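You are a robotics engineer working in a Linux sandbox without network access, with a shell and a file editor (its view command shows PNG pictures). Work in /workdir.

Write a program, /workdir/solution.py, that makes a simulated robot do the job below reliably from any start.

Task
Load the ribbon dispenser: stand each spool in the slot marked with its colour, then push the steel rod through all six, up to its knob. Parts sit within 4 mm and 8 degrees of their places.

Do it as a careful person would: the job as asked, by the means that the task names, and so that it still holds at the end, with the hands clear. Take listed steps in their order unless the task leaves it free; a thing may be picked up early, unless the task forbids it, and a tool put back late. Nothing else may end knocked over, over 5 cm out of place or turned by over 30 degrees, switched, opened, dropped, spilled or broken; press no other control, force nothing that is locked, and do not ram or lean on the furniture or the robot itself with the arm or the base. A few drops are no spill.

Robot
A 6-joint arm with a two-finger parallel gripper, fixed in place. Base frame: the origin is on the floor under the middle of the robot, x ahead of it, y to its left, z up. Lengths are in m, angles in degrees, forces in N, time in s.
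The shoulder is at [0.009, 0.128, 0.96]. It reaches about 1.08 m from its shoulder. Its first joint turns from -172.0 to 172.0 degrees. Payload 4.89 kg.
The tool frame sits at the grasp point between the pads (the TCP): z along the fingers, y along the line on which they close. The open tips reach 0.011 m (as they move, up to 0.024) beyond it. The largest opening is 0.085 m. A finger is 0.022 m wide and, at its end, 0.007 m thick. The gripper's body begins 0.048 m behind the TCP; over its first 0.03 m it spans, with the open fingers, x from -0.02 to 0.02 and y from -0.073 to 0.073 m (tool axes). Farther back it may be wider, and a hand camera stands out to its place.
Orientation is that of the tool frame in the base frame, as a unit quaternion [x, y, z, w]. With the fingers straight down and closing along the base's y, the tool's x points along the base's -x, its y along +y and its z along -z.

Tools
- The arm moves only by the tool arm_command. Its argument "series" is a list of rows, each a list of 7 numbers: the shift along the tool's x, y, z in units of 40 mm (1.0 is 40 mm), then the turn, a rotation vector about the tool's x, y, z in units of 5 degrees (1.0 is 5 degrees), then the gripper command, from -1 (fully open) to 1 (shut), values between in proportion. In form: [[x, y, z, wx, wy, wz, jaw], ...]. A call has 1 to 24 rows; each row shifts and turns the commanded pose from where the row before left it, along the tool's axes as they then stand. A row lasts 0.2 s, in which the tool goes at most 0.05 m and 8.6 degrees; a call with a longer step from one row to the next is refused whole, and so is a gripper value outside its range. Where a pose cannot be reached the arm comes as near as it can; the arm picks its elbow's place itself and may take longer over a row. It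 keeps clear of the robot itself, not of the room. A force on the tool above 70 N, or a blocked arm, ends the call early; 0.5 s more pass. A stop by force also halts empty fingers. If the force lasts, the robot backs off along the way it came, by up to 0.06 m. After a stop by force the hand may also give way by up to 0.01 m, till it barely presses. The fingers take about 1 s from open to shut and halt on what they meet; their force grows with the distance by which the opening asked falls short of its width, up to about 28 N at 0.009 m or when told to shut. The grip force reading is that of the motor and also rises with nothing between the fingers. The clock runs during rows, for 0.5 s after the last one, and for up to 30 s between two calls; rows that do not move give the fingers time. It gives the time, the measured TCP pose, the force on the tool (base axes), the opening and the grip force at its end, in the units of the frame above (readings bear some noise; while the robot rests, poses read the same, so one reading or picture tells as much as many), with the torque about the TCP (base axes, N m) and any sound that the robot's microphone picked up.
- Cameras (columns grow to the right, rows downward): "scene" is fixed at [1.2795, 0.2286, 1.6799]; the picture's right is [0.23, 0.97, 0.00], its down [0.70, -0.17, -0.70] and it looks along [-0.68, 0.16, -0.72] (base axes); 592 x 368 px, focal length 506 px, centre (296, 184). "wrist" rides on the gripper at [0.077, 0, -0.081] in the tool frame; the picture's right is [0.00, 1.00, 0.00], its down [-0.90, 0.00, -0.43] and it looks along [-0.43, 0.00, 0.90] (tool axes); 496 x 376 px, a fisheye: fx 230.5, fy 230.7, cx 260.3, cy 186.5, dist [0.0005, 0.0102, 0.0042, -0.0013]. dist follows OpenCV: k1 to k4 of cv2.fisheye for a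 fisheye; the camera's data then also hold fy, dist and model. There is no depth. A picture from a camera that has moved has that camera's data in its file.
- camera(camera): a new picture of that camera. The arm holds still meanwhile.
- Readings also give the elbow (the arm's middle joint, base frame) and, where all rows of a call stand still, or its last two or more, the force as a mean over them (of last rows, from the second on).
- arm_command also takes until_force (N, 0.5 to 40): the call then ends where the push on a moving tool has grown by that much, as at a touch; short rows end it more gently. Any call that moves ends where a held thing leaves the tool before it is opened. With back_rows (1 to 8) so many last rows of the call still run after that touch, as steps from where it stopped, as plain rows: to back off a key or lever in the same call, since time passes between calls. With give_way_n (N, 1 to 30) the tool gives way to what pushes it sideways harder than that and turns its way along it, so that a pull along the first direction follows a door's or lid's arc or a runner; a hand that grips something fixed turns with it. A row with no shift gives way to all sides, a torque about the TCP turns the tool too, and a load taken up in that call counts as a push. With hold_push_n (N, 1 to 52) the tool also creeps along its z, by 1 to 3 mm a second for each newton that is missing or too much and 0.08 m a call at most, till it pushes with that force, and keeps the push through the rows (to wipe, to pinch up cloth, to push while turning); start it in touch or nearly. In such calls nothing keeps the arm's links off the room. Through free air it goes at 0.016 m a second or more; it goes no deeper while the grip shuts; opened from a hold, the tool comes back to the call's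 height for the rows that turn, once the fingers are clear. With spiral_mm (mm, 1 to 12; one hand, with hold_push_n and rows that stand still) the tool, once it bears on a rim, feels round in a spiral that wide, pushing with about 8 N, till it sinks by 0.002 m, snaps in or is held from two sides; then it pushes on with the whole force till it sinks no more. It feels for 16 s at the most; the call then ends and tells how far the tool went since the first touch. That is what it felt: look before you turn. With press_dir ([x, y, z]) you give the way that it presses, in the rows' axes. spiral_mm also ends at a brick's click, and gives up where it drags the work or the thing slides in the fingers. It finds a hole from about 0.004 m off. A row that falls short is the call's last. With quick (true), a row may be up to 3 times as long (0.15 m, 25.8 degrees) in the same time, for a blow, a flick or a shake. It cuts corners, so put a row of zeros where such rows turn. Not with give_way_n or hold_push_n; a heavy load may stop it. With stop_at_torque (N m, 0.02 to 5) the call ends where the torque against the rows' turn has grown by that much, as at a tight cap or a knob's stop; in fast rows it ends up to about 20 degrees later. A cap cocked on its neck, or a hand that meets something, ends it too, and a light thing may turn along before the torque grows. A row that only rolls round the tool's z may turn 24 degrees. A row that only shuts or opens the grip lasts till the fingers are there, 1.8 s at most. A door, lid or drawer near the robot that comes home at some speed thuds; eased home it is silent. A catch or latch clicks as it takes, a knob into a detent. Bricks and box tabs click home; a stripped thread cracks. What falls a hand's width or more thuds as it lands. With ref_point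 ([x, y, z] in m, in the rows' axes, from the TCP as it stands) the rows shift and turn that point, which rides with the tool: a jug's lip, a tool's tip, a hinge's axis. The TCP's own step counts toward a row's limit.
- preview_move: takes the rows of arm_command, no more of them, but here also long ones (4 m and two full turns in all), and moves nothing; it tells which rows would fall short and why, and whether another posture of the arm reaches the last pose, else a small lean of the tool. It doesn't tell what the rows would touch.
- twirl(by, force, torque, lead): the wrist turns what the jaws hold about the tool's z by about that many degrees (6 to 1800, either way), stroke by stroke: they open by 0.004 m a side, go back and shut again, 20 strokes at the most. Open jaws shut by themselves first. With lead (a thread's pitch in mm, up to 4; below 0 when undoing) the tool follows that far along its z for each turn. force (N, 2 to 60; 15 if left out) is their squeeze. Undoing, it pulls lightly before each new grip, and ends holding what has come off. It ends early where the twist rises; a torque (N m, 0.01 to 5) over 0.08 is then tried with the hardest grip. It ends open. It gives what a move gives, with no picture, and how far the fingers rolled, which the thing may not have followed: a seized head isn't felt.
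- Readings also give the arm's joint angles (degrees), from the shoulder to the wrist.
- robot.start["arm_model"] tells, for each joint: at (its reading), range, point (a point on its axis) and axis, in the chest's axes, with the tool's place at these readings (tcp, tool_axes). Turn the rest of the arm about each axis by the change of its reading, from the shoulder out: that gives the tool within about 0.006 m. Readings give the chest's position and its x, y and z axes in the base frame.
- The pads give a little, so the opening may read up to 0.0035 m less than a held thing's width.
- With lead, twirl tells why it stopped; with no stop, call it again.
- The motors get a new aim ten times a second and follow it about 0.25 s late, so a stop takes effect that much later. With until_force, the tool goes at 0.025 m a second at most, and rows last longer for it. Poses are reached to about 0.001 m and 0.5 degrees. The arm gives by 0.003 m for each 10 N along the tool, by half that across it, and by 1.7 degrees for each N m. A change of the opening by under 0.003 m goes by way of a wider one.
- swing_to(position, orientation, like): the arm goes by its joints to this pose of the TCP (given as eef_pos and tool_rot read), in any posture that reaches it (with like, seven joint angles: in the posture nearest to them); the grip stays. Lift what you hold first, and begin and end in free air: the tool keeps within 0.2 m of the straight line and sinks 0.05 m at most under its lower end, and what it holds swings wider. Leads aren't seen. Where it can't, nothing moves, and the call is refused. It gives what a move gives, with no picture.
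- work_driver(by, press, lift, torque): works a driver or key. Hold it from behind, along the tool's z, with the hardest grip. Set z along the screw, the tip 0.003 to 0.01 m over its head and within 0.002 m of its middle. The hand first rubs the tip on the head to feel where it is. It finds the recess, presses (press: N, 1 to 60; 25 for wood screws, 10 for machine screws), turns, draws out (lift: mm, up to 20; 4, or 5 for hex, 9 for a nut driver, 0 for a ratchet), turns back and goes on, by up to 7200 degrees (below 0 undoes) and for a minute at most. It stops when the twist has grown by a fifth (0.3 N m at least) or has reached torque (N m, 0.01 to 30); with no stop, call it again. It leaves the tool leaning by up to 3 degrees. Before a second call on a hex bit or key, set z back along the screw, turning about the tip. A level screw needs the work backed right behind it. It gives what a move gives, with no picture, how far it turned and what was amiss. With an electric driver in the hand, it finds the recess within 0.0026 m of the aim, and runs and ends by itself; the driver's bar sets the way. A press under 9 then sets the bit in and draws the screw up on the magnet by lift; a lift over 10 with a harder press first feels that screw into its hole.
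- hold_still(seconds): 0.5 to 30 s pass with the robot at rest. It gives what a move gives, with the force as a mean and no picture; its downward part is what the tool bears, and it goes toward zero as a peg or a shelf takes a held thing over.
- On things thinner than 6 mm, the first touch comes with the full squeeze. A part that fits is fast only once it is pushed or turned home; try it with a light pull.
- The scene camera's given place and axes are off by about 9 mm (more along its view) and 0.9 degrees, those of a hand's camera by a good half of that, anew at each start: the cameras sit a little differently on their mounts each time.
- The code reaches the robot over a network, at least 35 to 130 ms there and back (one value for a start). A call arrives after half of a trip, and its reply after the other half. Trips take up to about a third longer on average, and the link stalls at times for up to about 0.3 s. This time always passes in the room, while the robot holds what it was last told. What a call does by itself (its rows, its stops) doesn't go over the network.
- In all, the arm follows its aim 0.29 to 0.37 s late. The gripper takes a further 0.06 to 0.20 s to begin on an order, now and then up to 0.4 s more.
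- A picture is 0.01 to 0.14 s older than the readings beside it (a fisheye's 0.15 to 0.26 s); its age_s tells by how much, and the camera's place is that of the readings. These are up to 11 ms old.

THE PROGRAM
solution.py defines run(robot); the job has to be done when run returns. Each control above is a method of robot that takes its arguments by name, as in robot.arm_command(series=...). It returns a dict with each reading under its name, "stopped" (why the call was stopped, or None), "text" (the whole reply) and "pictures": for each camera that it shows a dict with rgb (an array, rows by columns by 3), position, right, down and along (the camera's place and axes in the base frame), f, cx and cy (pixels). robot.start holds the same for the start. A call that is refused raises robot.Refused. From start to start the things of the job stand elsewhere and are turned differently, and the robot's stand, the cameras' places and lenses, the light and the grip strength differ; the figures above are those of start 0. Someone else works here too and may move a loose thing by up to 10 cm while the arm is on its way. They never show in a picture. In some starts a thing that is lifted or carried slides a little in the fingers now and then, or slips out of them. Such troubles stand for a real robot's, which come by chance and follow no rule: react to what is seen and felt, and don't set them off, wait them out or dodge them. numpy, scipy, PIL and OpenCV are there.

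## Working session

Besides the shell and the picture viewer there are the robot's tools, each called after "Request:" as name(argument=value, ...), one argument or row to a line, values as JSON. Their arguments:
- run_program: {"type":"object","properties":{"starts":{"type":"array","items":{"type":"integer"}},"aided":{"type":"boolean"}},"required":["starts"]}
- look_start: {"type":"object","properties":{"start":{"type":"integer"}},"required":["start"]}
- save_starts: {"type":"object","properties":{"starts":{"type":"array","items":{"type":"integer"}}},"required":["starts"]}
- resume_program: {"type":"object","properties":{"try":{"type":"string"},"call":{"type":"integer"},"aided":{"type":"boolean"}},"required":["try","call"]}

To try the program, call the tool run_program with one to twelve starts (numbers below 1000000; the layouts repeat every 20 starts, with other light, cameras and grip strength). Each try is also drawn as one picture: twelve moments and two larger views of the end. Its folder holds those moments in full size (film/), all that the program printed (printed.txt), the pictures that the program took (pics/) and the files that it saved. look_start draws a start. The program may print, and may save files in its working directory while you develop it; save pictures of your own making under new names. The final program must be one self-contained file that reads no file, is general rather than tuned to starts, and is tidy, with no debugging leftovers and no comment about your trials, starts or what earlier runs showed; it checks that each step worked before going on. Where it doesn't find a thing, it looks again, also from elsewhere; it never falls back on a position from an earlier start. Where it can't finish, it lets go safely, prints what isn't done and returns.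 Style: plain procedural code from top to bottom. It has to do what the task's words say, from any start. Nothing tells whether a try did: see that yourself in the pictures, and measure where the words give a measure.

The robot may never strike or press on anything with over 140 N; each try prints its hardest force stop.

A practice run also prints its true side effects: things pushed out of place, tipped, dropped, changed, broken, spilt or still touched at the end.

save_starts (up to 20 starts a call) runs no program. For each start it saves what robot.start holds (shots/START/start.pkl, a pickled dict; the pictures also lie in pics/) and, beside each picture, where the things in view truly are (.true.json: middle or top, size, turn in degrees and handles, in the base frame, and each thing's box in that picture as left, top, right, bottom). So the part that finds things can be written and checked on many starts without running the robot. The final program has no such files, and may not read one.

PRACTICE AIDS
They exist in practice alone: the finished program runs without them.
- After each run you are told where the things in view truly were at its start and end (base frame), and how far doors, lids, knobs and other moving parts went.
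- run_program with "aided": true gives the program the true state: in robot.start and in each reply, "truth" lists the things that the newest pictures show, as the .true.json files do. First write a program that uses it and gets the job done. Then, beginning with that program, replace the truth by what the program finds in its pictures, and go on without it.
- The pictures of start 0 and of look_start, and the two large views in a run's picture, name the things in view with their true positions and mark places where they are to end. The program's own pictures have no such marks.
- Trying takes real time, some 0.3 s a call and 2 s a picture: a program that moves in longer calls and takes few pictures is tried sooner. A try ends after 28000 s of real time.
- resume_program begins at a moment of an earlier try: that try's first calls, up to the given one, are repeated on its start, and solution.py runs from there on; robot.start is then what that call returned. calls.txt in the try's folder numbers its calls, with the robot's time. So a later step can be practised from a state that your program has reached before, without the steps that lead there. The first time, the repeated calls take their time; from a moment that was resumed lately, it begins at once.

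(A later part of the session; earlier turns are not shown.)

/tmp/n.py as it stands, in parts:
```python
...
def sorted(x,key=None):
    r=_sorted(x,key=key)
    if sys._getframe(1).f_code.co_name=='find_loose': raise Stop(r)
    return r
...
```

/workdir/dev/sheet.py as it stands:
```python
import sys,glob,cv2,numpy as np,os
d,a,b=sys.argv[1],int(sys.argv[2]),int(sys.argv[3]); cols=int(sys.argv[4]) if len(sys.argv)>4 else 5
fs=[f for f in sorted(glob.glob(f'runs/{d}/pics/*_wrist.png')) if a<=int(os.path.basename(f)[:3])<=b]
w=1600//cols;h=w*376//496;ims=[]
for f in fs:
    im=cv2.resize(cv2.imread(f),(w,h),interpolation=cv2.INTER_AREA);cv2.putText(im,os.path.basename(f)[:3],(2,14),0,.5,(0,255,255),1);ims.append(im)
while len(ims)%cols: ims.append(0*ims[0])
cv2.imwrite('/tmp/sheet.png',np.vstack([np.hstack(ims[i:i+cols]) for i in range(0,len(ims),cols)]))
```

Request:
run_program(
  starts=[600,601,602,603,604,605,606,607,608,609],
)

```text
start 600: the program ran to its end; ended at 332 s after 129 calls; force stops 0; side effects: none; picture: runs/053_start600/film.png
truly, at the start (base frame, m): ribbon dispenser middle [0.428, 0.533, 0.733], turned 165.0 degrees; red spool middle [0.726, 0.473, 0.736], turned -67.0 degrees; gold spool middle [0.774, 0.493, 0.736], turned -67.0 degrees; green spool middle [0.654, 0.442, 0.736], turned -67.0 degrees; pink spool middle [0.75, 0.483, 0.736], turned -67.0 degrees; blue spool middle [0.678, 0.452, 0.736], turned -67.0 degrees; white spool middle [0.702, 0.462, 0.736], turned -67.0 degrees; steel rod middle [0.464, 0.384, 0.725], turned -90.0 degrees; rod rest middle [0.463, 0.383, 0.716], turned 0.0 degrees; tally counter count key middle [0.444, 0.692, 0.755], slid to -0.0 (shut 0.0, open 0.005); tally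 counter clear key middle [0.41, 0.692, 0.755], slid to -0.0 (shut 0.0, open 0.005); tally counter middle [0.43, 0.68, 0.728], turned 180.0 degrees; spool holder middle [0.714, 0.467, 0.714], turned 23.0 degrees; kitchen scale tare button middle [0.69, 0.644, 0.724], slid to -0.0 (shut 0.0, open 0.002)
truly, at the end (base frame, m): ribbon dispenser middle [0.43, 0.533, 0.733], turned 165.0 degrees; red spool middle [0.493, 0.516, 0.746], turned -104.0 degrees; gold spool middle [0.467, 0.523, 0.746], turned -105.0 degrees; green spool middle [0.443, 0.53, 0.746], turned -104.0 degrees; pink spool middle [0.418, 0.536, 0.746], turned -104.0 degrees; blue spool middle [0.392, 0.542, 0.746], turned -105.0 degrees; white spool middle [0.367, 0.55, 0.746], turned -105.0 degrees; steel rod middle [0.416, 0.536, 0.745], turned 80.0 degrees; tally counter clear key middle [0.41, 0.692, 0.755], slid to -0.0 (shut 0.0, open 0.005); tally counter count key middle [0.444, 0.692, 0.755], slid to -0.0 (shut 0.0, open 0.005); tally counter middle [0.43, 0.68, 0.728], turned 180.0 degrees; rod rest middle [0.463, 0.383, 0.716], turned 0.0 degrees; small dish middle [0.43, 0.81, 0.718], turned 180.0 degrees; kitchen scale middle [0.635, 0.73, 0.714], turned 0.0 degrees; marker cap middle [0.42, 0.91, 0.714], turned 150.0 degrees; kitchen scale tare button middle [0.69, 0.644, 0.724], slid to -0.0 (shut 0.0, open 0.002)
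truly, parts that move: tally counter count key slides from 0 (shut) to 5 (open) mm: -0 at the start, -0 to -0 on the way, -0 at the end; tally counter clear key slides from 0 (shut) to 5 (open) mm: -0 at the start, -0 to -0 on the way, -0 at the end; kitchen scale tare button slides from 0 (shut) to 2 (open) mm: -0 at the start, -0 to -0 on the way, -0 at the end
Done: six spools stand in their slots and the rod is in up to its knob.

start 601: the program ran to its end; ended at 319 s after 126 calls; force stops 0; side effects: none; picture: runs/053_start601/film.png
truly, at the start (base frame, m): ribbon dispenser middle [0.289, 0.565, 0.733], turned -175.0 degrees; red spool middle [0.512, 0.568, 0.736], turned -77.0 degrees; gold spool middle [0.563, 0.579, 0.736], turned -77.0 degrees; green spool middle [0.436, 0.551, 0.736], turned -77.0 degrees; pink spool middle [0.538, 0.573, 0.736], turned -77.0 degrees; blue spool middle [0.461, 0.556, 0.736], turned -77.0 degrees; white spool middle [0.487, 0.562, 0.736], turned -77.0 degrees; steel rod middle [0.292, 0.458, 0.725], turned -94.0 degrees; rod rest middle [0.291, 0.458, 0.716], turned -4.0 degrees; tally counter clear key middle [0.26, 0.742, 0.755], slid to -0.0 (shut 0.0, open 0.005); tally counter count key middle [0.294, 0.742, 0.755], slid to -0.0 (shut 0.0, open 0.005); tally counter middle [0.28, 0.73, 0.728], turned 180.0 degrees
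truly, at the end (base frame, m): ribbon dispenser middle [0.29, 0.566, 0.733], turned -175.0 degrees; red spool middle [0.355, 0.571, 0.746], turned -85.0 degrees; gold spool middle [0.328, 0.569, 0.746], turned -85.0 degrees; green spool middle [0.303, 0.567, 0.746], turned -86.0 degrees; pink spool middle [0.276, 0.565, 0.746], turned -85.0 degrees; blue spool middle [0.25, 0.563, 0.746], turned -85.0 degrees; white spool middle [0.226, 0.561, 0.746], turned -85.0 degrees; steel rod middle [0.277, 0.565, 0.745], turned 97.0 degrees; tally counter clear key middle [0.26, 0.742, 0.755], slid to -0.0 (shut 0.0, open 0.005); tally counter count key middle [0.294, 0.742, 0.755], slid to -0.0 (shut 0.0, open 0.005); rod rest middle [0.291, 0.458, 0.716], turned -4.0 degrees; tally counter middle [0.28, 0.73, 0.728], turned 180.0 degrees; small dish middle [0.28, 0.86, 0.718], turned 180.0 degrees; spool holder middle [0.499, 0.566, 0.714], turned 13.0 degrees; kitchen scale middle [0.485, 0.78, 0.714], turned 0.0 degrees; kitchen scale tare button middle [0.54, 0.694, 0.724], slid to -0.0 (shut 0.0, open 0.002)
truly, parts that move: tally counter clear key slides from 0 (shut) to 5 (open) mm: -0 at the start, -0 to -0 on the way, -0 at the end; tally counter count key slides from 0 (shut) to 5 (open) mm: -0 at the start, -0 to -0 on the way, -0 at the end; kitchen scale tare button slides from 0 (shut) to 2 (open) mm: -0 at the start, -0 to -0 on the way, -0 at the end
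Done: six spools stand in their slots and the rod is in up to its knob.

start 602: the program ran to its end; ended at 327 s after 126 calls; force stops 0; side effects: none; picture: runs/053_start602/film.png
truly, at the start (base frame, m): ribbon dispenser middle [0.423, 0.593, 0.733], turned 174.0 degrees; red spool middle [0.679, 0.592, 0.736], turned -73.0 degrees; gold spool middle [0.729, 0.608, 0.736], turned -73.0 degrees; green spool middle [0.605, 0.569, 0.736], turned -73.0 degrees; pink spool middle [0.704, 0.6, 0.736], turned -73.0 degrees; blue spool middle [0.63, 0.577, 0.736], turned -73.0 degrees; white spool middle [0.654, 0.585, 0.736], turned -73.0 degrees; steel rod middle [0.463, 0.478, 0.725], turned -77.0 degrees; rod rest middle [0.463, 0.477, 0.716], turned 13.0 degrees
truly, at the end (base frame, m): ribbon dispenser middle [0.426, 0.594, 0.733], turned 173.0 degrees; red spool middle [0.49, 0.586, 0.746], turned 83.0 degrees; gold spool middle [0.464, 0.589, 0.746], turned 83.0 degrees; green spool middle [0.438, 0.592, 0.746], turned 83.0 degrees; pink spool middle [0.413, 0.596, 0.746], turned -97.0 degrees; blue spool middle [0.388, 0.599, 0.746], turned -97.0 degrees; white spool middle [0.361, 0.602, 0.746], turned -97.0 degrees; steel rod middle [0.412, 0.595, 0.745], turned 85.0 degrees; tally counter clear key middle [0.36, 0.742, 0.755], slid to -0.0 (shut 0.0, open 0.005); tally counter count key middle [0.394, 0.742, 0.755], slid to -0.0 (shut 0.0, open 0.005); tally counter middle [0.38, 0.73, 0.728], turned 180.0 degrees; rod rest middle [0.463, 0.477, 0.716], turned 13.0 degrees; small dish middle [0.38, 0.86, 0.718], turned 180.0 degrees; kitchen scale middle [0.585, 0.78, 0.714], turned 0.0 degrees; kitchen scale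 tare button middle [0.64, 0.694, 0.724], slid to -0.0 (shut 0.0, open 0.002); spool holder middle [0.667, 0.588, 0.714], turned 17.0 degrees
truly, parts that move: kitchen scale tare button slides from 0 (shut) to 2 (open) mm: -0 at the start, -0 to -0 on the way, -0 at the end; tally counter count key slides from 0 (shut) to 5 (open) mm: -0 at the start, -0 to -0 on the way, -0 at the end; tally counter clear key slides from 0 (shut) to 5 (open) mm: -0 at the start, -0 to -0 on the way, -0 at the end
Done: six spools stand in their slots and the rod is in up to its knob.

start 603: the program ran to its end; ended at 340 s after 135 calls; force stops 0; side effects: none; picture: runs/053_start603/film.png
truly, at the start (base frame, m): ribbon dispenser middle [0.546, 0.608, 0.733], turned 7.0 degrees; red spool middle [0.687, 0.499, 0.736], turned -90.0 degrees; gold spool middle [0.739, 0.499, 0.736], turned -90.0 degrees; green spool middle [0.609, 0.498, 0.736], turned -90.0 degrees; pink spool middle [0.713, 0.499, 0.736], turned -90.0 degrees; blue spool middle [0.635, 0.499, 0.736], turned -90.0 degrees; white spool middle [0.661, 0.499, 0.736], turned -90.0 degrees; steel rod middle [0.442, 0.495, 0.725], turned -83.0 degrees; rod rest middle [0.441, 0.494, 0.716], turned 7.0 degrees; tally counter clear key middle [0.41, 0.742, 0.755], slid to -0.0 (shut 0.0, open 0.005); tally counter count key middle [0.444, 0.742, 0.755], slid to -0.0 (shut 0.0, open 0.005); tally counter middle [0.43, 0.73, 0.728], turned 180.0 degrees
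truly, at the end (base frame, m): ribbon dispenser middle [0.546, 0.608, 0.733], turned 7.0 degrees; red spool middle [0.482, 0.601, 0.746], turned -83.0 degrees; gold spool middle [0.507, 0.604, 0.746], turned -83.0 degrees; green spool middle [0.534, 0.607, 0.746], turned -83.0 degrees; pink spool middle [0.559, 0.61, 0.746], turned -83.0 degrees; blue spool middle [0.586, 0.614, 0.746], turned -83.0 degrees; white spool middle [0.611, 0.617, 0.746], turned -83.0 degrees; steel rod middle [0.559, 0.61, 0.745], turned -82.0 degrees; kitchen scale tare button middle [0.69, 0.694, 0.724], slid to -0.0 (shut 0.0, open 0.002); spool holder middle [0.673, 0.499, 0.714], turned 1.0 degrees; kitchen scale middle [0.635, 0.78, 0.714], turned 0.0 degrees; tally counter count key middle [0.444, 0.742, 0.755], slid to -0.0 (shut 0.0, open 0.005); tally counter middle [0.43, 0.73, 0.728], turned 180.0 degrees; tally counter clear key middle [0.41, 0.742, 0.755], slid to -0.0 (shut 0.0, open 0.005); gold elastic cord middle [0.824, 0.752, 0.71]; rod rest middle [0.441, 0.494, 0.716], turned 7.0 degrees
truly, parts that move: tally counter clear key slides from 0 (shut) to 5 (open) mm: -0 at the start, -0 to -0 on the way, -0 at the end; tally counter count key slides from 0 (shut) to 5 (open) mm: -0 at the start, -0 to -0 on the way, -0 at the end; kitchen scale tare button slides from 0 (shut) to 2 (open) mm: -0 at the start, -0 to -0 on the way, -0 at the end
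Done: six spools stand in their slots and the rod is in up to its knob.

start 604: the program ran to its end; ended at 321 s after 125 calls; force stops 0; side effects: none; picture: runs/053_start604/film.png
truly, at the start (base frame, m): ribbon dispenser middle [0.537, 0.525, 0.733], turned 2.0 degrees; red spool middle [0.713, 0.42, 0.736], turned -100.0 degrees; gold spool middle [0.765, 0.411, 0.736], turned -100.0 degrees; green spool middle [0.637, 0.434, 0.736], turned -100.0 degrees; pink spool middle [0.739, 0.415, 0.736], turned -100.0 degrees; blue spool middle [0.662, 0.429, 0.736], turned -100.0 degrees; white spool middle [0.688, 0.425, 0.736], turned -100.0 degrees; steel rod middle [0.45, 0.417, 0.725], turned -103.0 degrees; rod rest middle [0.449, 0.417, 0.716], turned -13.0 degrees; spool holder middle [0.701, 0.421, 0.714], turned -10.0 degrees; tally counter clear key middle [0.41, 0.692, 0.755], slid to -0.0 (shut 0.0, open 0.005); tally counter count key middle [0.444, 0.692, 0.755], slid to -0.0 (shut 0.0, open 0.005); tally counter middle [0.43, 0.68, 0.728], turned 180.0 degrees
truly, at the end (base frame, m): ribbon dispenser middle [0.533, 0.525, 0.733], turned 2.0 degrees; red spool middle [0.468, 0.524, 0.746], turned -88.0 degrees; gold spool middle [0.495, 0.524, 0.746], turned -88.0 degrees; green spool middle [0.521, 0.524, 0.746], turned 92.0 degrees; pink spool middle [0.547, 0.525, 0.746], turned 92.0 degrees; blue spool middle [0.572, 0.526, 0.746], turned 92.0 degrees; white spool middle [0.597, 0.527, 0.746], turned -88.0 degrees; steel rod middle [0.546, 0.526, 0.745], turned 90.0 degrees; kitchen scale tare button middle [0.69, 0.644, 0.724], slid to -0.0 (shut 0.0, open 0.002); spool holder middle [0.701, 0.423,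 0.714], turned -10.0 degrees; kitchen scale middle [0.635, 0.73, 0.714], turned 0.0 degrees; tally counter count key middle [0.444, 0.692, 0.755], slid to -0.0 (shut 0.0, open 0.005); rod rest middle [0.449, 0.417, 0.716], turned -13.0 degrees; tally counter middle [0.43, 0.68, 0.728], turned 180.0 degrees; tally counter clear key middle [0.41, 0.692, 0.755], slid to -0.0 (shut 0.0, open 0.005); ribbon bow middle [0.827, 0.734, 0.713], turned 175.0 degrees
truly, parts that move: tally counter clear key slides from 0 (shut) to 5 (open) mm: -0 at the start, -0 to -0 on the way, -0 at the end; tally counter count key slides from 0 (shut) to 5 (open) mm: -0 at the start, -0 to -0 on the way, -0 at the end; kitchen scale tare button slides from 0 (shut) to 2 (open) mm: -0 at the start, -0 to -0 on the way, -0 at the end
Done: six spools stand in their slots and the rod is in up to its knob.

start 605: the program ran to its end; ended at 366 s after 139 calls; force stops 0; side effects: none; picture: runs/053_start605/film.png
truly, at the start (base frame, m): ribbon dispenser middle [0.305, 0.661, 0.733], turned 177.0 degrees; red spool middle [0.471, 0.531, 0.736], turned -95.0 degrees; gold spool middle [0.523, 0.527, 0.736], turned -95.0 degrees; green spool middle [0.394, 0.537, 0.736], turned -95.0 degrees; pink spool middle [0.497, 0.529, 0.736], turned -95.0 degrees; blue spool middle [0.42, 0.535, 0.736], turned -95.0 degrees; white spool middle [0.446, 0.533, 0.736], turned -95.0 degrees; steel rod middle [0.254, 0.58, 0.725], turned -95.0 degrees; rod rest middle [0.253, 0.579, 0.716], turned -5.0 degrees; spool holder middle [0.458, 0.531, 0.714], turned -5.0 degrees
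truly, at the end (base frame, m): ribbon dispenser middle [0.307, 0.66, 0.733], turned 177.0 degrees; red spool middle [0.372, 0.657, 0.746], turned -93.0 degrees; gold spool middle [0.346, 0.658, 0.746], turned -93.0 degrees; green spool middle [0.32, 0.659, 0.746], turned -93.0 degrees; pink spool middle [0.296, 0.661, 0.746], turned -93.0 degrees; blue spool middle [0.269, 0.662, 0.746], turned -93.0 degrees; white spool middle [0.243, 0.664, 0.746], turned -93.0 degrees; steel rod middle [0.294, 0.66, 0.745], turned 87.0 degrees; tally counter clear key middle [0.21, 0.792, 0.755], slid to -0.0 (shut 0.0, open 0.005); tally counter count key middle [0.244, 0.792, 0.755], slid to -0.0 (shut 0.0, open 0.005); tally counter middle [0.23, 0.78, 0.728], turned 180.0 degrees; rod rest middle [0.253, 0.58, 0.716], turned -5.0 degrees; small dish middle [0.23, 0.91, 0.718], turned 180.0 degrees; kitchen scale middle [0.435, 0.83, 0.714], turned 0.0 degrees; kitchen scale tare button middle [0.49, 0.744, 0.724], slid to -0.0 (shut 0.0, open 0.002); spool holder middle [0.459, 0.532, 0.714], turned -5.0 degrees
truly, parts that move: kitchen scale tare button slides from 0 (shut) to 2 (open) mm: -0 at the start, -0 to -0 on the way, -0 at the end; tally counter count key slides from 0 (shut) to 5 (open) mm: -0 at the start, -0 to -0 on the way, -0 at the end; tally counter clear key slides from 0 (shut) to 5 (open) mm: -0 at the start, -0 to -0 on the way, -0 at the end
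Done: six spools stand in their slots and the rod is in up to its knob.

start 606: the program ran to its end; ended at 314 s after 125 calls; force stops 0; side effects: none; picture: runs/053_start606/film.png
truly, at the start (base frame, m): ribbon dispenser middle [0.44, 0.617, 0.733], turned -11.0 degrees; red spool middle [0.682, 0.576, 0.736], turned -73.0 degrees; gold spool middle [0.732, 0.591, 0.736], turned -73.0 degrees; green spool middle [0.607, 0.554, 0.736], turned -73.0 degrees; pink spool middle [0.707, 0.584, 0.736], turned -73.0 degrees; blue spool middle [0.632, 0.561, 0.736], turned -73.0 degrees; white spool middle [0.657, 0.569, 0.736], turned -73.0 degrees; steel rod middle [0.422, 0.521, 0.725], turned -97.0 degrees
truly, at the end (base frame, m): ribbon dispenser middle [0.438, 0.617, 0.733], turned -11.0 degrees; red spool middle [0.374, 0.63, 0.746], turned -102.0 degrees; gold spool middle [0.4, 0.626, 0.746], turned -101.0 degrees; green spool middle [0.426, 0.62, 0.746], turned -101.0 degrees; pink spool middle [0.45, 0.615, 0.746], turned -101.0 degrees; blue spool middle [0.475, 0.61, 0.746], turned -102.0 degrees; white spool middle [0.502, 0.604, 0.746], turned -101.0 degrees; steel rod middle [0.451, 0.615, 0.745], turned -100.0 degrees; spool holder middle [0.67, 0.573, 0.714], turned 17.0 degrees; rod rest middle [0.421, 0.52, 0.716], turned -7.0 degrees; tally counter count key middle [0.444, 0.792, 0.755], slid to -0.0 (shut 0.0, open 0.005); tally counter clear key middle [0.41, 0.792, 0.755], slid to -0.0 (shut 0.0, open 0.005); tally counter middle [0.43, 0.78, 0.728], turned 180.0 degrees; kitchen scale tare button middle [0.69, 0.744, 0.724], slid to -0.0 (shut 0.0, open 0.002); kitchen scale middle [0.635, 0.83, 0.714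], turned 0.0 degrees; small dish middle [0.43, 0.91, 0.718], turned 180.0 degrees
truly, parts that move: tally counter count key slides from 0 (shut) to 5 (open) mm: -0 at the start, -0 to -0 on the way, -0 at the end; tally counter clear key slides from 0 (shut) to 5 (open) mm: -0 at the start, -0 to -0 on the way, -0 at the end; kitchen scale tare button slides from 0 (shut) to 2 (open) mm: -0 at the start, -0 to -0 on the way, -0 at the end
Done: six spools stand in their slots and the rod is in up to its knob.

start 607: the program ran to its end; ended at 333 s after 129 calls; force stops 0; side effects: none; picture: runs/053_start607/film.png
truly, at the start (base frame, m): ribbon dispenser middle [0.293, 0.598, 0.733], turned -1.0 degrees; red spool middle [0.508, 0.544, 0.736], turned -77.0 degrees; gold spool middle [0.559, 0.556, 0.736], turned -77.0 degrees; green spool middle [0.432, 0.527, 0.736], turned -77.0 degrees; pink spool middle [0.533, 0.55, 0.736], turned -77.0 degrees; blue spool middle [0.457, 0.532, 0.736], turned -77.0 degrees; white spool middle [0.483, 0.538, 0.736], turned -77.0 degrees; steel rod middle [0.288, 0.527, 0.725], turned -89.0 degrees; rod rest middle [0.287, 0.526, 0.716], turned 1.0 degrees; spool holder middle [0.496, 0.54, 0.714], turned 13.0 degrees
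truly, at the end (base frame, m): ribbon dispenser middle [0.238, 0.621, 0.733], turned 0.0 degrees; red spool middle [0.173, 0.621, 0.746], turned -90.0 degrees; gold spool middle [0.199, 0.621, 0.746], turned -90.0 degrees; green spool middle [0.224, 0.621, 0.746], turned -90.0 degrees; pink spool middle [0.25, 0.621, 0.746], turned -90.0 degrees; blue spool middle [0.277, 0.62, 0.746], turned -90.0 degrees; white spool middle [0.303, 0.62, 0.746], turned -90.0 degrees; steel rod middle [0.251, 0.62, 0.745], turned -86.0 degrees; tally counter count key middle [0.294, 0.742, 0.755], slid to -0.0 (shut 0.0, open 0.005); tally counter clear key middle [0.26, 0.742, 0.755], slid to -0.0 (shut 0.0, open 0.005); tally counter middle [0.28, 0.73, 0.728], turned 180.0 degrees; rod rest middle [0.287, 0.526, 0.716], turned 1.0 degrees; spool holder middle [0.495, 0.542, 0.714], turned 13.0 degrees; kitchen scale tare button middle [0.54, 0.694, 0.724], slid to -0.0 (shut 0.0, open 0.002); kitchen scale middle [0.485, 0.78, 0.714], turned 0.0 degrees; small dish middle [0.28, 0.86, 0.718], turned 180.0 degrees
truly, parts that move: tally counter count key slides from 0 (shut) to 5 (open) mm: -0 at the start, -0 to -0 on the way, -0 at the end; tally counter clear key slides from 0 (shut) to 5 (open) mm: -0 at the start, -0 to -0 on the way, -0 at the end; kitchen scale tare button slides from 0 (shut) to 2 (open) mm: -0 at the start, -0 to -0 on the way, -0 at the end
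Done: six spools stand in their slots and the rod is in up to its knob.

start 608: the program ran to its end; ended at 321 s after 125 calls; force stops 0; side effects: none; picture: runs/053_start608/film.png
truly, at the start (base frame, m): ribbon dispenser middle [0.294, 0.516, 0.733], turned 11.0 degrees; red spool middle [0.536, 0.505, 0.736], turned -96.0 degrees; gold spool middle [0.588, 0.5, 0.736], turned -96.0 degrees; green spool middle [0.458, 0.513, 0.736], turned -96.0 degrees; pink spool middle [0.562, 0.502, 0.736], turned -96.0 degrees; blue spool middle [0.484, 0.511, 0.736], turned -96.0 degrees; white spool middle [0.51, 0.508, 0.736], turned -96.0 degrees; steel rod middle [0.276, 0.414, 0.725], turned -94.0 degrees; tally counter count key middle [0.294, 0.692, 0.755], slid to -0.0 (shut 0.0, open 0.005); tally counter clear key middle [0.26, 0.692, 0.755], slid to -0.0 (shut 0.0, open 0.005); rod rest middle [0.275, 0.413, 0.716], turned -4.0 degrees; tally counter middle [0.28, 0.68, 0.728], turned 180.0 degrees; spool holder middle [0.523, 0.506, 0.714], turned -6.0 degrees; kitchen scale tare button middle [0.54, 0.644, 0.724], slid to -0.0 (shut 0.0, open 0.002); kitchen scale middle [0.485, 0.73, 0.714], turned 0.0 degrees; small dish middle [0.28, 0.81, 0.718], turned 180.0 degrees
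truly, at the end (base frame, m): ribbon dispenser middle [0.292, 0.516, 0.733], turned 11.0 degrees; red spool middle [0.228, 0.504, 0.746], turned -79.0 degrees; gold spool middle [0.254, 0.508, 0.746], turned -79.0 degrees; green spool middle [0.28, 0.513, 0.746], turned -79.0 degrees; pink spool middle [0.305, 0.518, 0.746], turned -79.0 degrees; blue spool middle [0.33, 0.523, 0.746], turned -79.0 degrees; white spool middle [0.357, 0.529, 0.746], turned -79.0 degrees; steel rod middle [0.305, 0.518, 0.745], turned -72.0 degrees; tally counter count key middle [0.294, 0.692, 0.755], slid to -0.0 (shut 0.0, open 0.005); tally counter clear key middle [0.26, 0.692, 0.755], slid to -0.0 (shut 0.0, open 0.005); tally counter middle [0.28, 0.68, 0.728], turned 180.0 degrees; spool holder middle [0.523, 0.507, 0.714], turned -6.0 degrees; kitchen scale tare button middle [0.54, 0.644, 0.724], slid to -0.0 (shut 0.0, open 0.002); rod rest middle [0.275, 0.414, 0.716], turned -4.0 degrees; kitchen scale middle [0.485, 0.73, 0.714], turned 0.0 degrees; small dish middle [0.28, 0.81, 0.718], turned 180.0 degrees
truly, parts that move: tally counter count key slides from 0 (shut) to 5 (open) mm: -0 at the start, -0 to -0 on the way, -0 at the end; tally counter clear key slides from 0 (shut) to 5 (open) mm: -0 at the start, -0 to -0 on the way, -0 at the end; kitchen scale tare button slides from 0 (shut) to 2 (open) mm: -0 at the start, -0 to -0 on the way, -0 at the end
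Done: six spools stand in their slots and the rod is in up to its knob.

start 609: the program ran to its end; ended at 326 s after 125 calls; force stops 0; side effects: none; picture: runs/053_start609/film.png
truly, at the start (base frame, m): ribbon dispenser middle [0.345, 0.545, 0.733], turned 1.0 degrees; red spool middle [0.642, 0.598, 0.736], turned -94.0 degrees; gold spool middle [0.693, 0.594, 0.736], turned -94.0 degrees; green spool middle [0.564, 0.604, 0.736], turned -94.0 degrees; pink spool middle [0.668, 0.596, 0.736], turned -94.0 degrees; blue spool middle [0.59, 0.602, 0.736], turned -94.0 degrees; white spool middle [0.616, 0.6, 0.736], turned -94.0 degrees; steel rod middle [0.371, 0.449, 0.725], turned -97.0 degrees; rod rest middle [0.37, 0.448, 0.716], turned -7.0 degrees
truly, at the end (base frame, m): ribbon dispenser middle [0.345, 0.545, 0.733], turned 1.0 degrees; red spool middle [0.279, 0.544, 0.746], turned -89.0 degrees; gold spool middle [0.306, 0.545, 0.746], turned -89.0 degrees; green spool middle [0.332, 0.545, 0.746], turned -89.0 degrees; pink spool middle [0.357, 0.545, 0.746], turned -89.0 degrees; blue spool middle [0.383, 0.546, 0.746], turned -89.0 degrees; white spool middle [0.409, 0.547, 0.746], turned -89.0 degrees; steel rod middle [0.358, 0.545, 0.745], turned -88.0 degrees; rod rest middle [0.37, 0.448, 0.716], turned -7.0 degrees; tally counter count key middle [0.344, 0.742, 0.755], slid to -0.0 (shut 0.0, open 0.005); tally counter clear key middle [0.31, 0.742, 0.755], slid to -0.0 (shut 0.0, open 0.005); tally counter middle [0.33, 0.73, 0.728], turned 180.0 degrees; kitchen scale tare button middle [0.59, 0.694, 0.724], slid to -0.0 (shut 0.0, open 0.002); spool holder middle [0.629, 0.599, 0.714], turned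 -4.0 degrees; kitchen scale middle [0.535, 0.78, 0.714], turned 0.0 degrees; small dish middle [0.33, 0.86, 0.718], turned 180.0 degrees
truly, parts that move: tally counter count key slides from 0 (shut) to 5 (open) mm: -0 at the start, -0 to -0 on the way, -0 at the end; kitchen scale tare button slides from 0 (shut) to 2 (open) mm: -0 at the start, -0 to -0 on the way, -0 at the end; tally counter clear key slides from 0 (shut) to 5 (open) mm: -0 at the start, -0 to -0 on the way, -0 at the end
Done: six spools stand in their slots and the rod is in up to its knob.
```

```bash
cd /workdir; cmp solution.py dev/final_v4.py && cmp solution.py runs/053_start600/solution.py && echo same
for s in 600 603 605 607 609; do echo -n "$s: "; ls runs/053_start$s/pics/*wrist.png | sed 's/.*\///; s/_wrist.png//; s/^0*//' | tr '\n' ' '; echo; done
python - <<'E'
import numpy as np
D={600:((430,533),165,(416,536),[(493,516),(467,523),(443,530),(418,536),(392,542),(367,550)]),
601:((290,566),-175,(277,565),[(355,571),(328,569),(303,567),(276,565),(250,563),(226,561)]),
602:((426,594),173,(412,595),[(490,586),(464,589),(438,592),(413,596),(388,599),(361,602)]),
603:((546,608),7,(559,610),[(482,601),(507,604),(534,607),(559,610),(586,614),(611,617)]),
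604:((533,525),2,(546,526),[(468,524),(495,524),(521,524),(547,525),(572,526),(597,527)]),
605:((307,660),177,(294,660),[(372,657),(346,658),(320,659),(296,661),(269,662),(243,664)]),
606:((438,617),-11,(451,615),[(374,630),(400,626),(426,620),(450,615),(475,610),(502,604)]),
607:((238,621),0,(251,620),[(173,621),(199,621),(224,621),(250,621),(277,620),(303,620)]),
608:((292,516),11,(305,518),[(228,504),(254,508),(280,513),(305,518),(330,523),(357,529)]),
609:((345,545),1,(358,545),[(279,544),(306,545),(332,545),(357,545),(383,546),(409,547)])}
for s,(c,y,r,S) in D.items():
    a=np.radians(y);R=np.array([[np.cos(a),np.sin(a)],[-np.sin(a),np.cos(a)]])
    e=[np.linalg.norm(R@np.subtract(p,c)-((i-2.5)*26,0)) for i,p in enumerate(S)]
    print(s,'rod',(R@np.subtract(r,c)).round(1),'worst spool %.1f mm'%max(e))
E
python dev/sheet.py 053_start605 118 200 5
```

```text
same
600:  2 5 7 10 12 15 17 20 23 25 34 40 43 51 58 60 69 75 77 85 91 93 101 107 109 116 122 124 127 129 137 158 
603:  2 5 7 10 12 15 17 20 23 25 34 40 43 51 58 60 69 75 78 85 91 94 101 107 109 117 122 125 127 129 136 154 165 
605:  2 5 7 10 12 15 17 20 23 25 34 40 43 51 58 60 69 75 77 85 91 93 101 107 109 116 122 124 127 129 137 140 143 145 153 170 
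607:  2 5 7 10 12 15 17 20 22 25 28 30 39 45 48 56 62 65 73 79 81 89 95 97 105 110 113 120 126 128 130 133 140 157 
609:  2 5 7 10 12 15 17 20 23 25 34 40 43 51 57 60 68 74 76 84 90 92 100 105 108 115 121 123 125 128 135 152 
600 rod [14.3  0.7] worst spool 1.1 mm
601 rod [13.  -0.1] worst spool 1.2 mm
602 rod [14.   0.7] worst spool 1.0 mm
603 rod [13.1  0.4] worst spool 1.8 mm
604 rod [13.   0.5] worst spool 1.3 mm
605 rod [13.   0.7] worst spool 2.0 mm
606 rod [13.1  0.5] worst spool 1.6 mm
607 rod [13. -1.] worst spool 1.0 mm
608 rod [13.1 -0.5] worst spool 1.3 mm
609 rod [13.  -0.2] worst spool 1.3 mm
```

```bash
cd /workdir; python - <<'E'
import cv2,numpy as np
L=[('605',n) for n in(129,137,140,145,153,170)]+[('607',n) for n in(2,5,7,157)]+[('603',154),('603',165)]+[('600',137),('600',158),('601',-1),('602',-1),('604',-1),('608',-1)]
import glob
r=[]
for s,n in L:
    f=sorted(glob.glob(f'runs/053_start{s}/pics/*_wrist.png'))[-1] if n<0 else f'runs/053_start{s}/pics/{n:03d}_wrist.png'
    im=cv2.resize(cv2.imread(f),(280,212),interpolation=cv2.INTER_AREA);cv2.putText(im,f'{s}:{n}',(2,14),0,.5,(0,255,255),1);r.append(im)
cv2.imwrite('/tmp/sheet.png',np.vstack([np.hstack(r[i:i+6]) for i in(0,6,12)]))
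E
awk '{printf "%s:%s%s ", $1, $2, ($4=="camera"?"C":"")}' runs/053_start600/calls.txt | cut -d' ' -f106-
```

```text
106:273.6 107:279.1 108:280.6 109:280.6C 110:284.1 111:287.6 112:289.7 113:291.8 114:293.9 115:296.0 116:298.3 117:301.4 118:305.3 119:306.5 120:308.0 121:313.5 122:317.9 123:319.4 124:321.7 125:323.8 126:328.1 127:328.1C 128:330.1 129:332.4 
```

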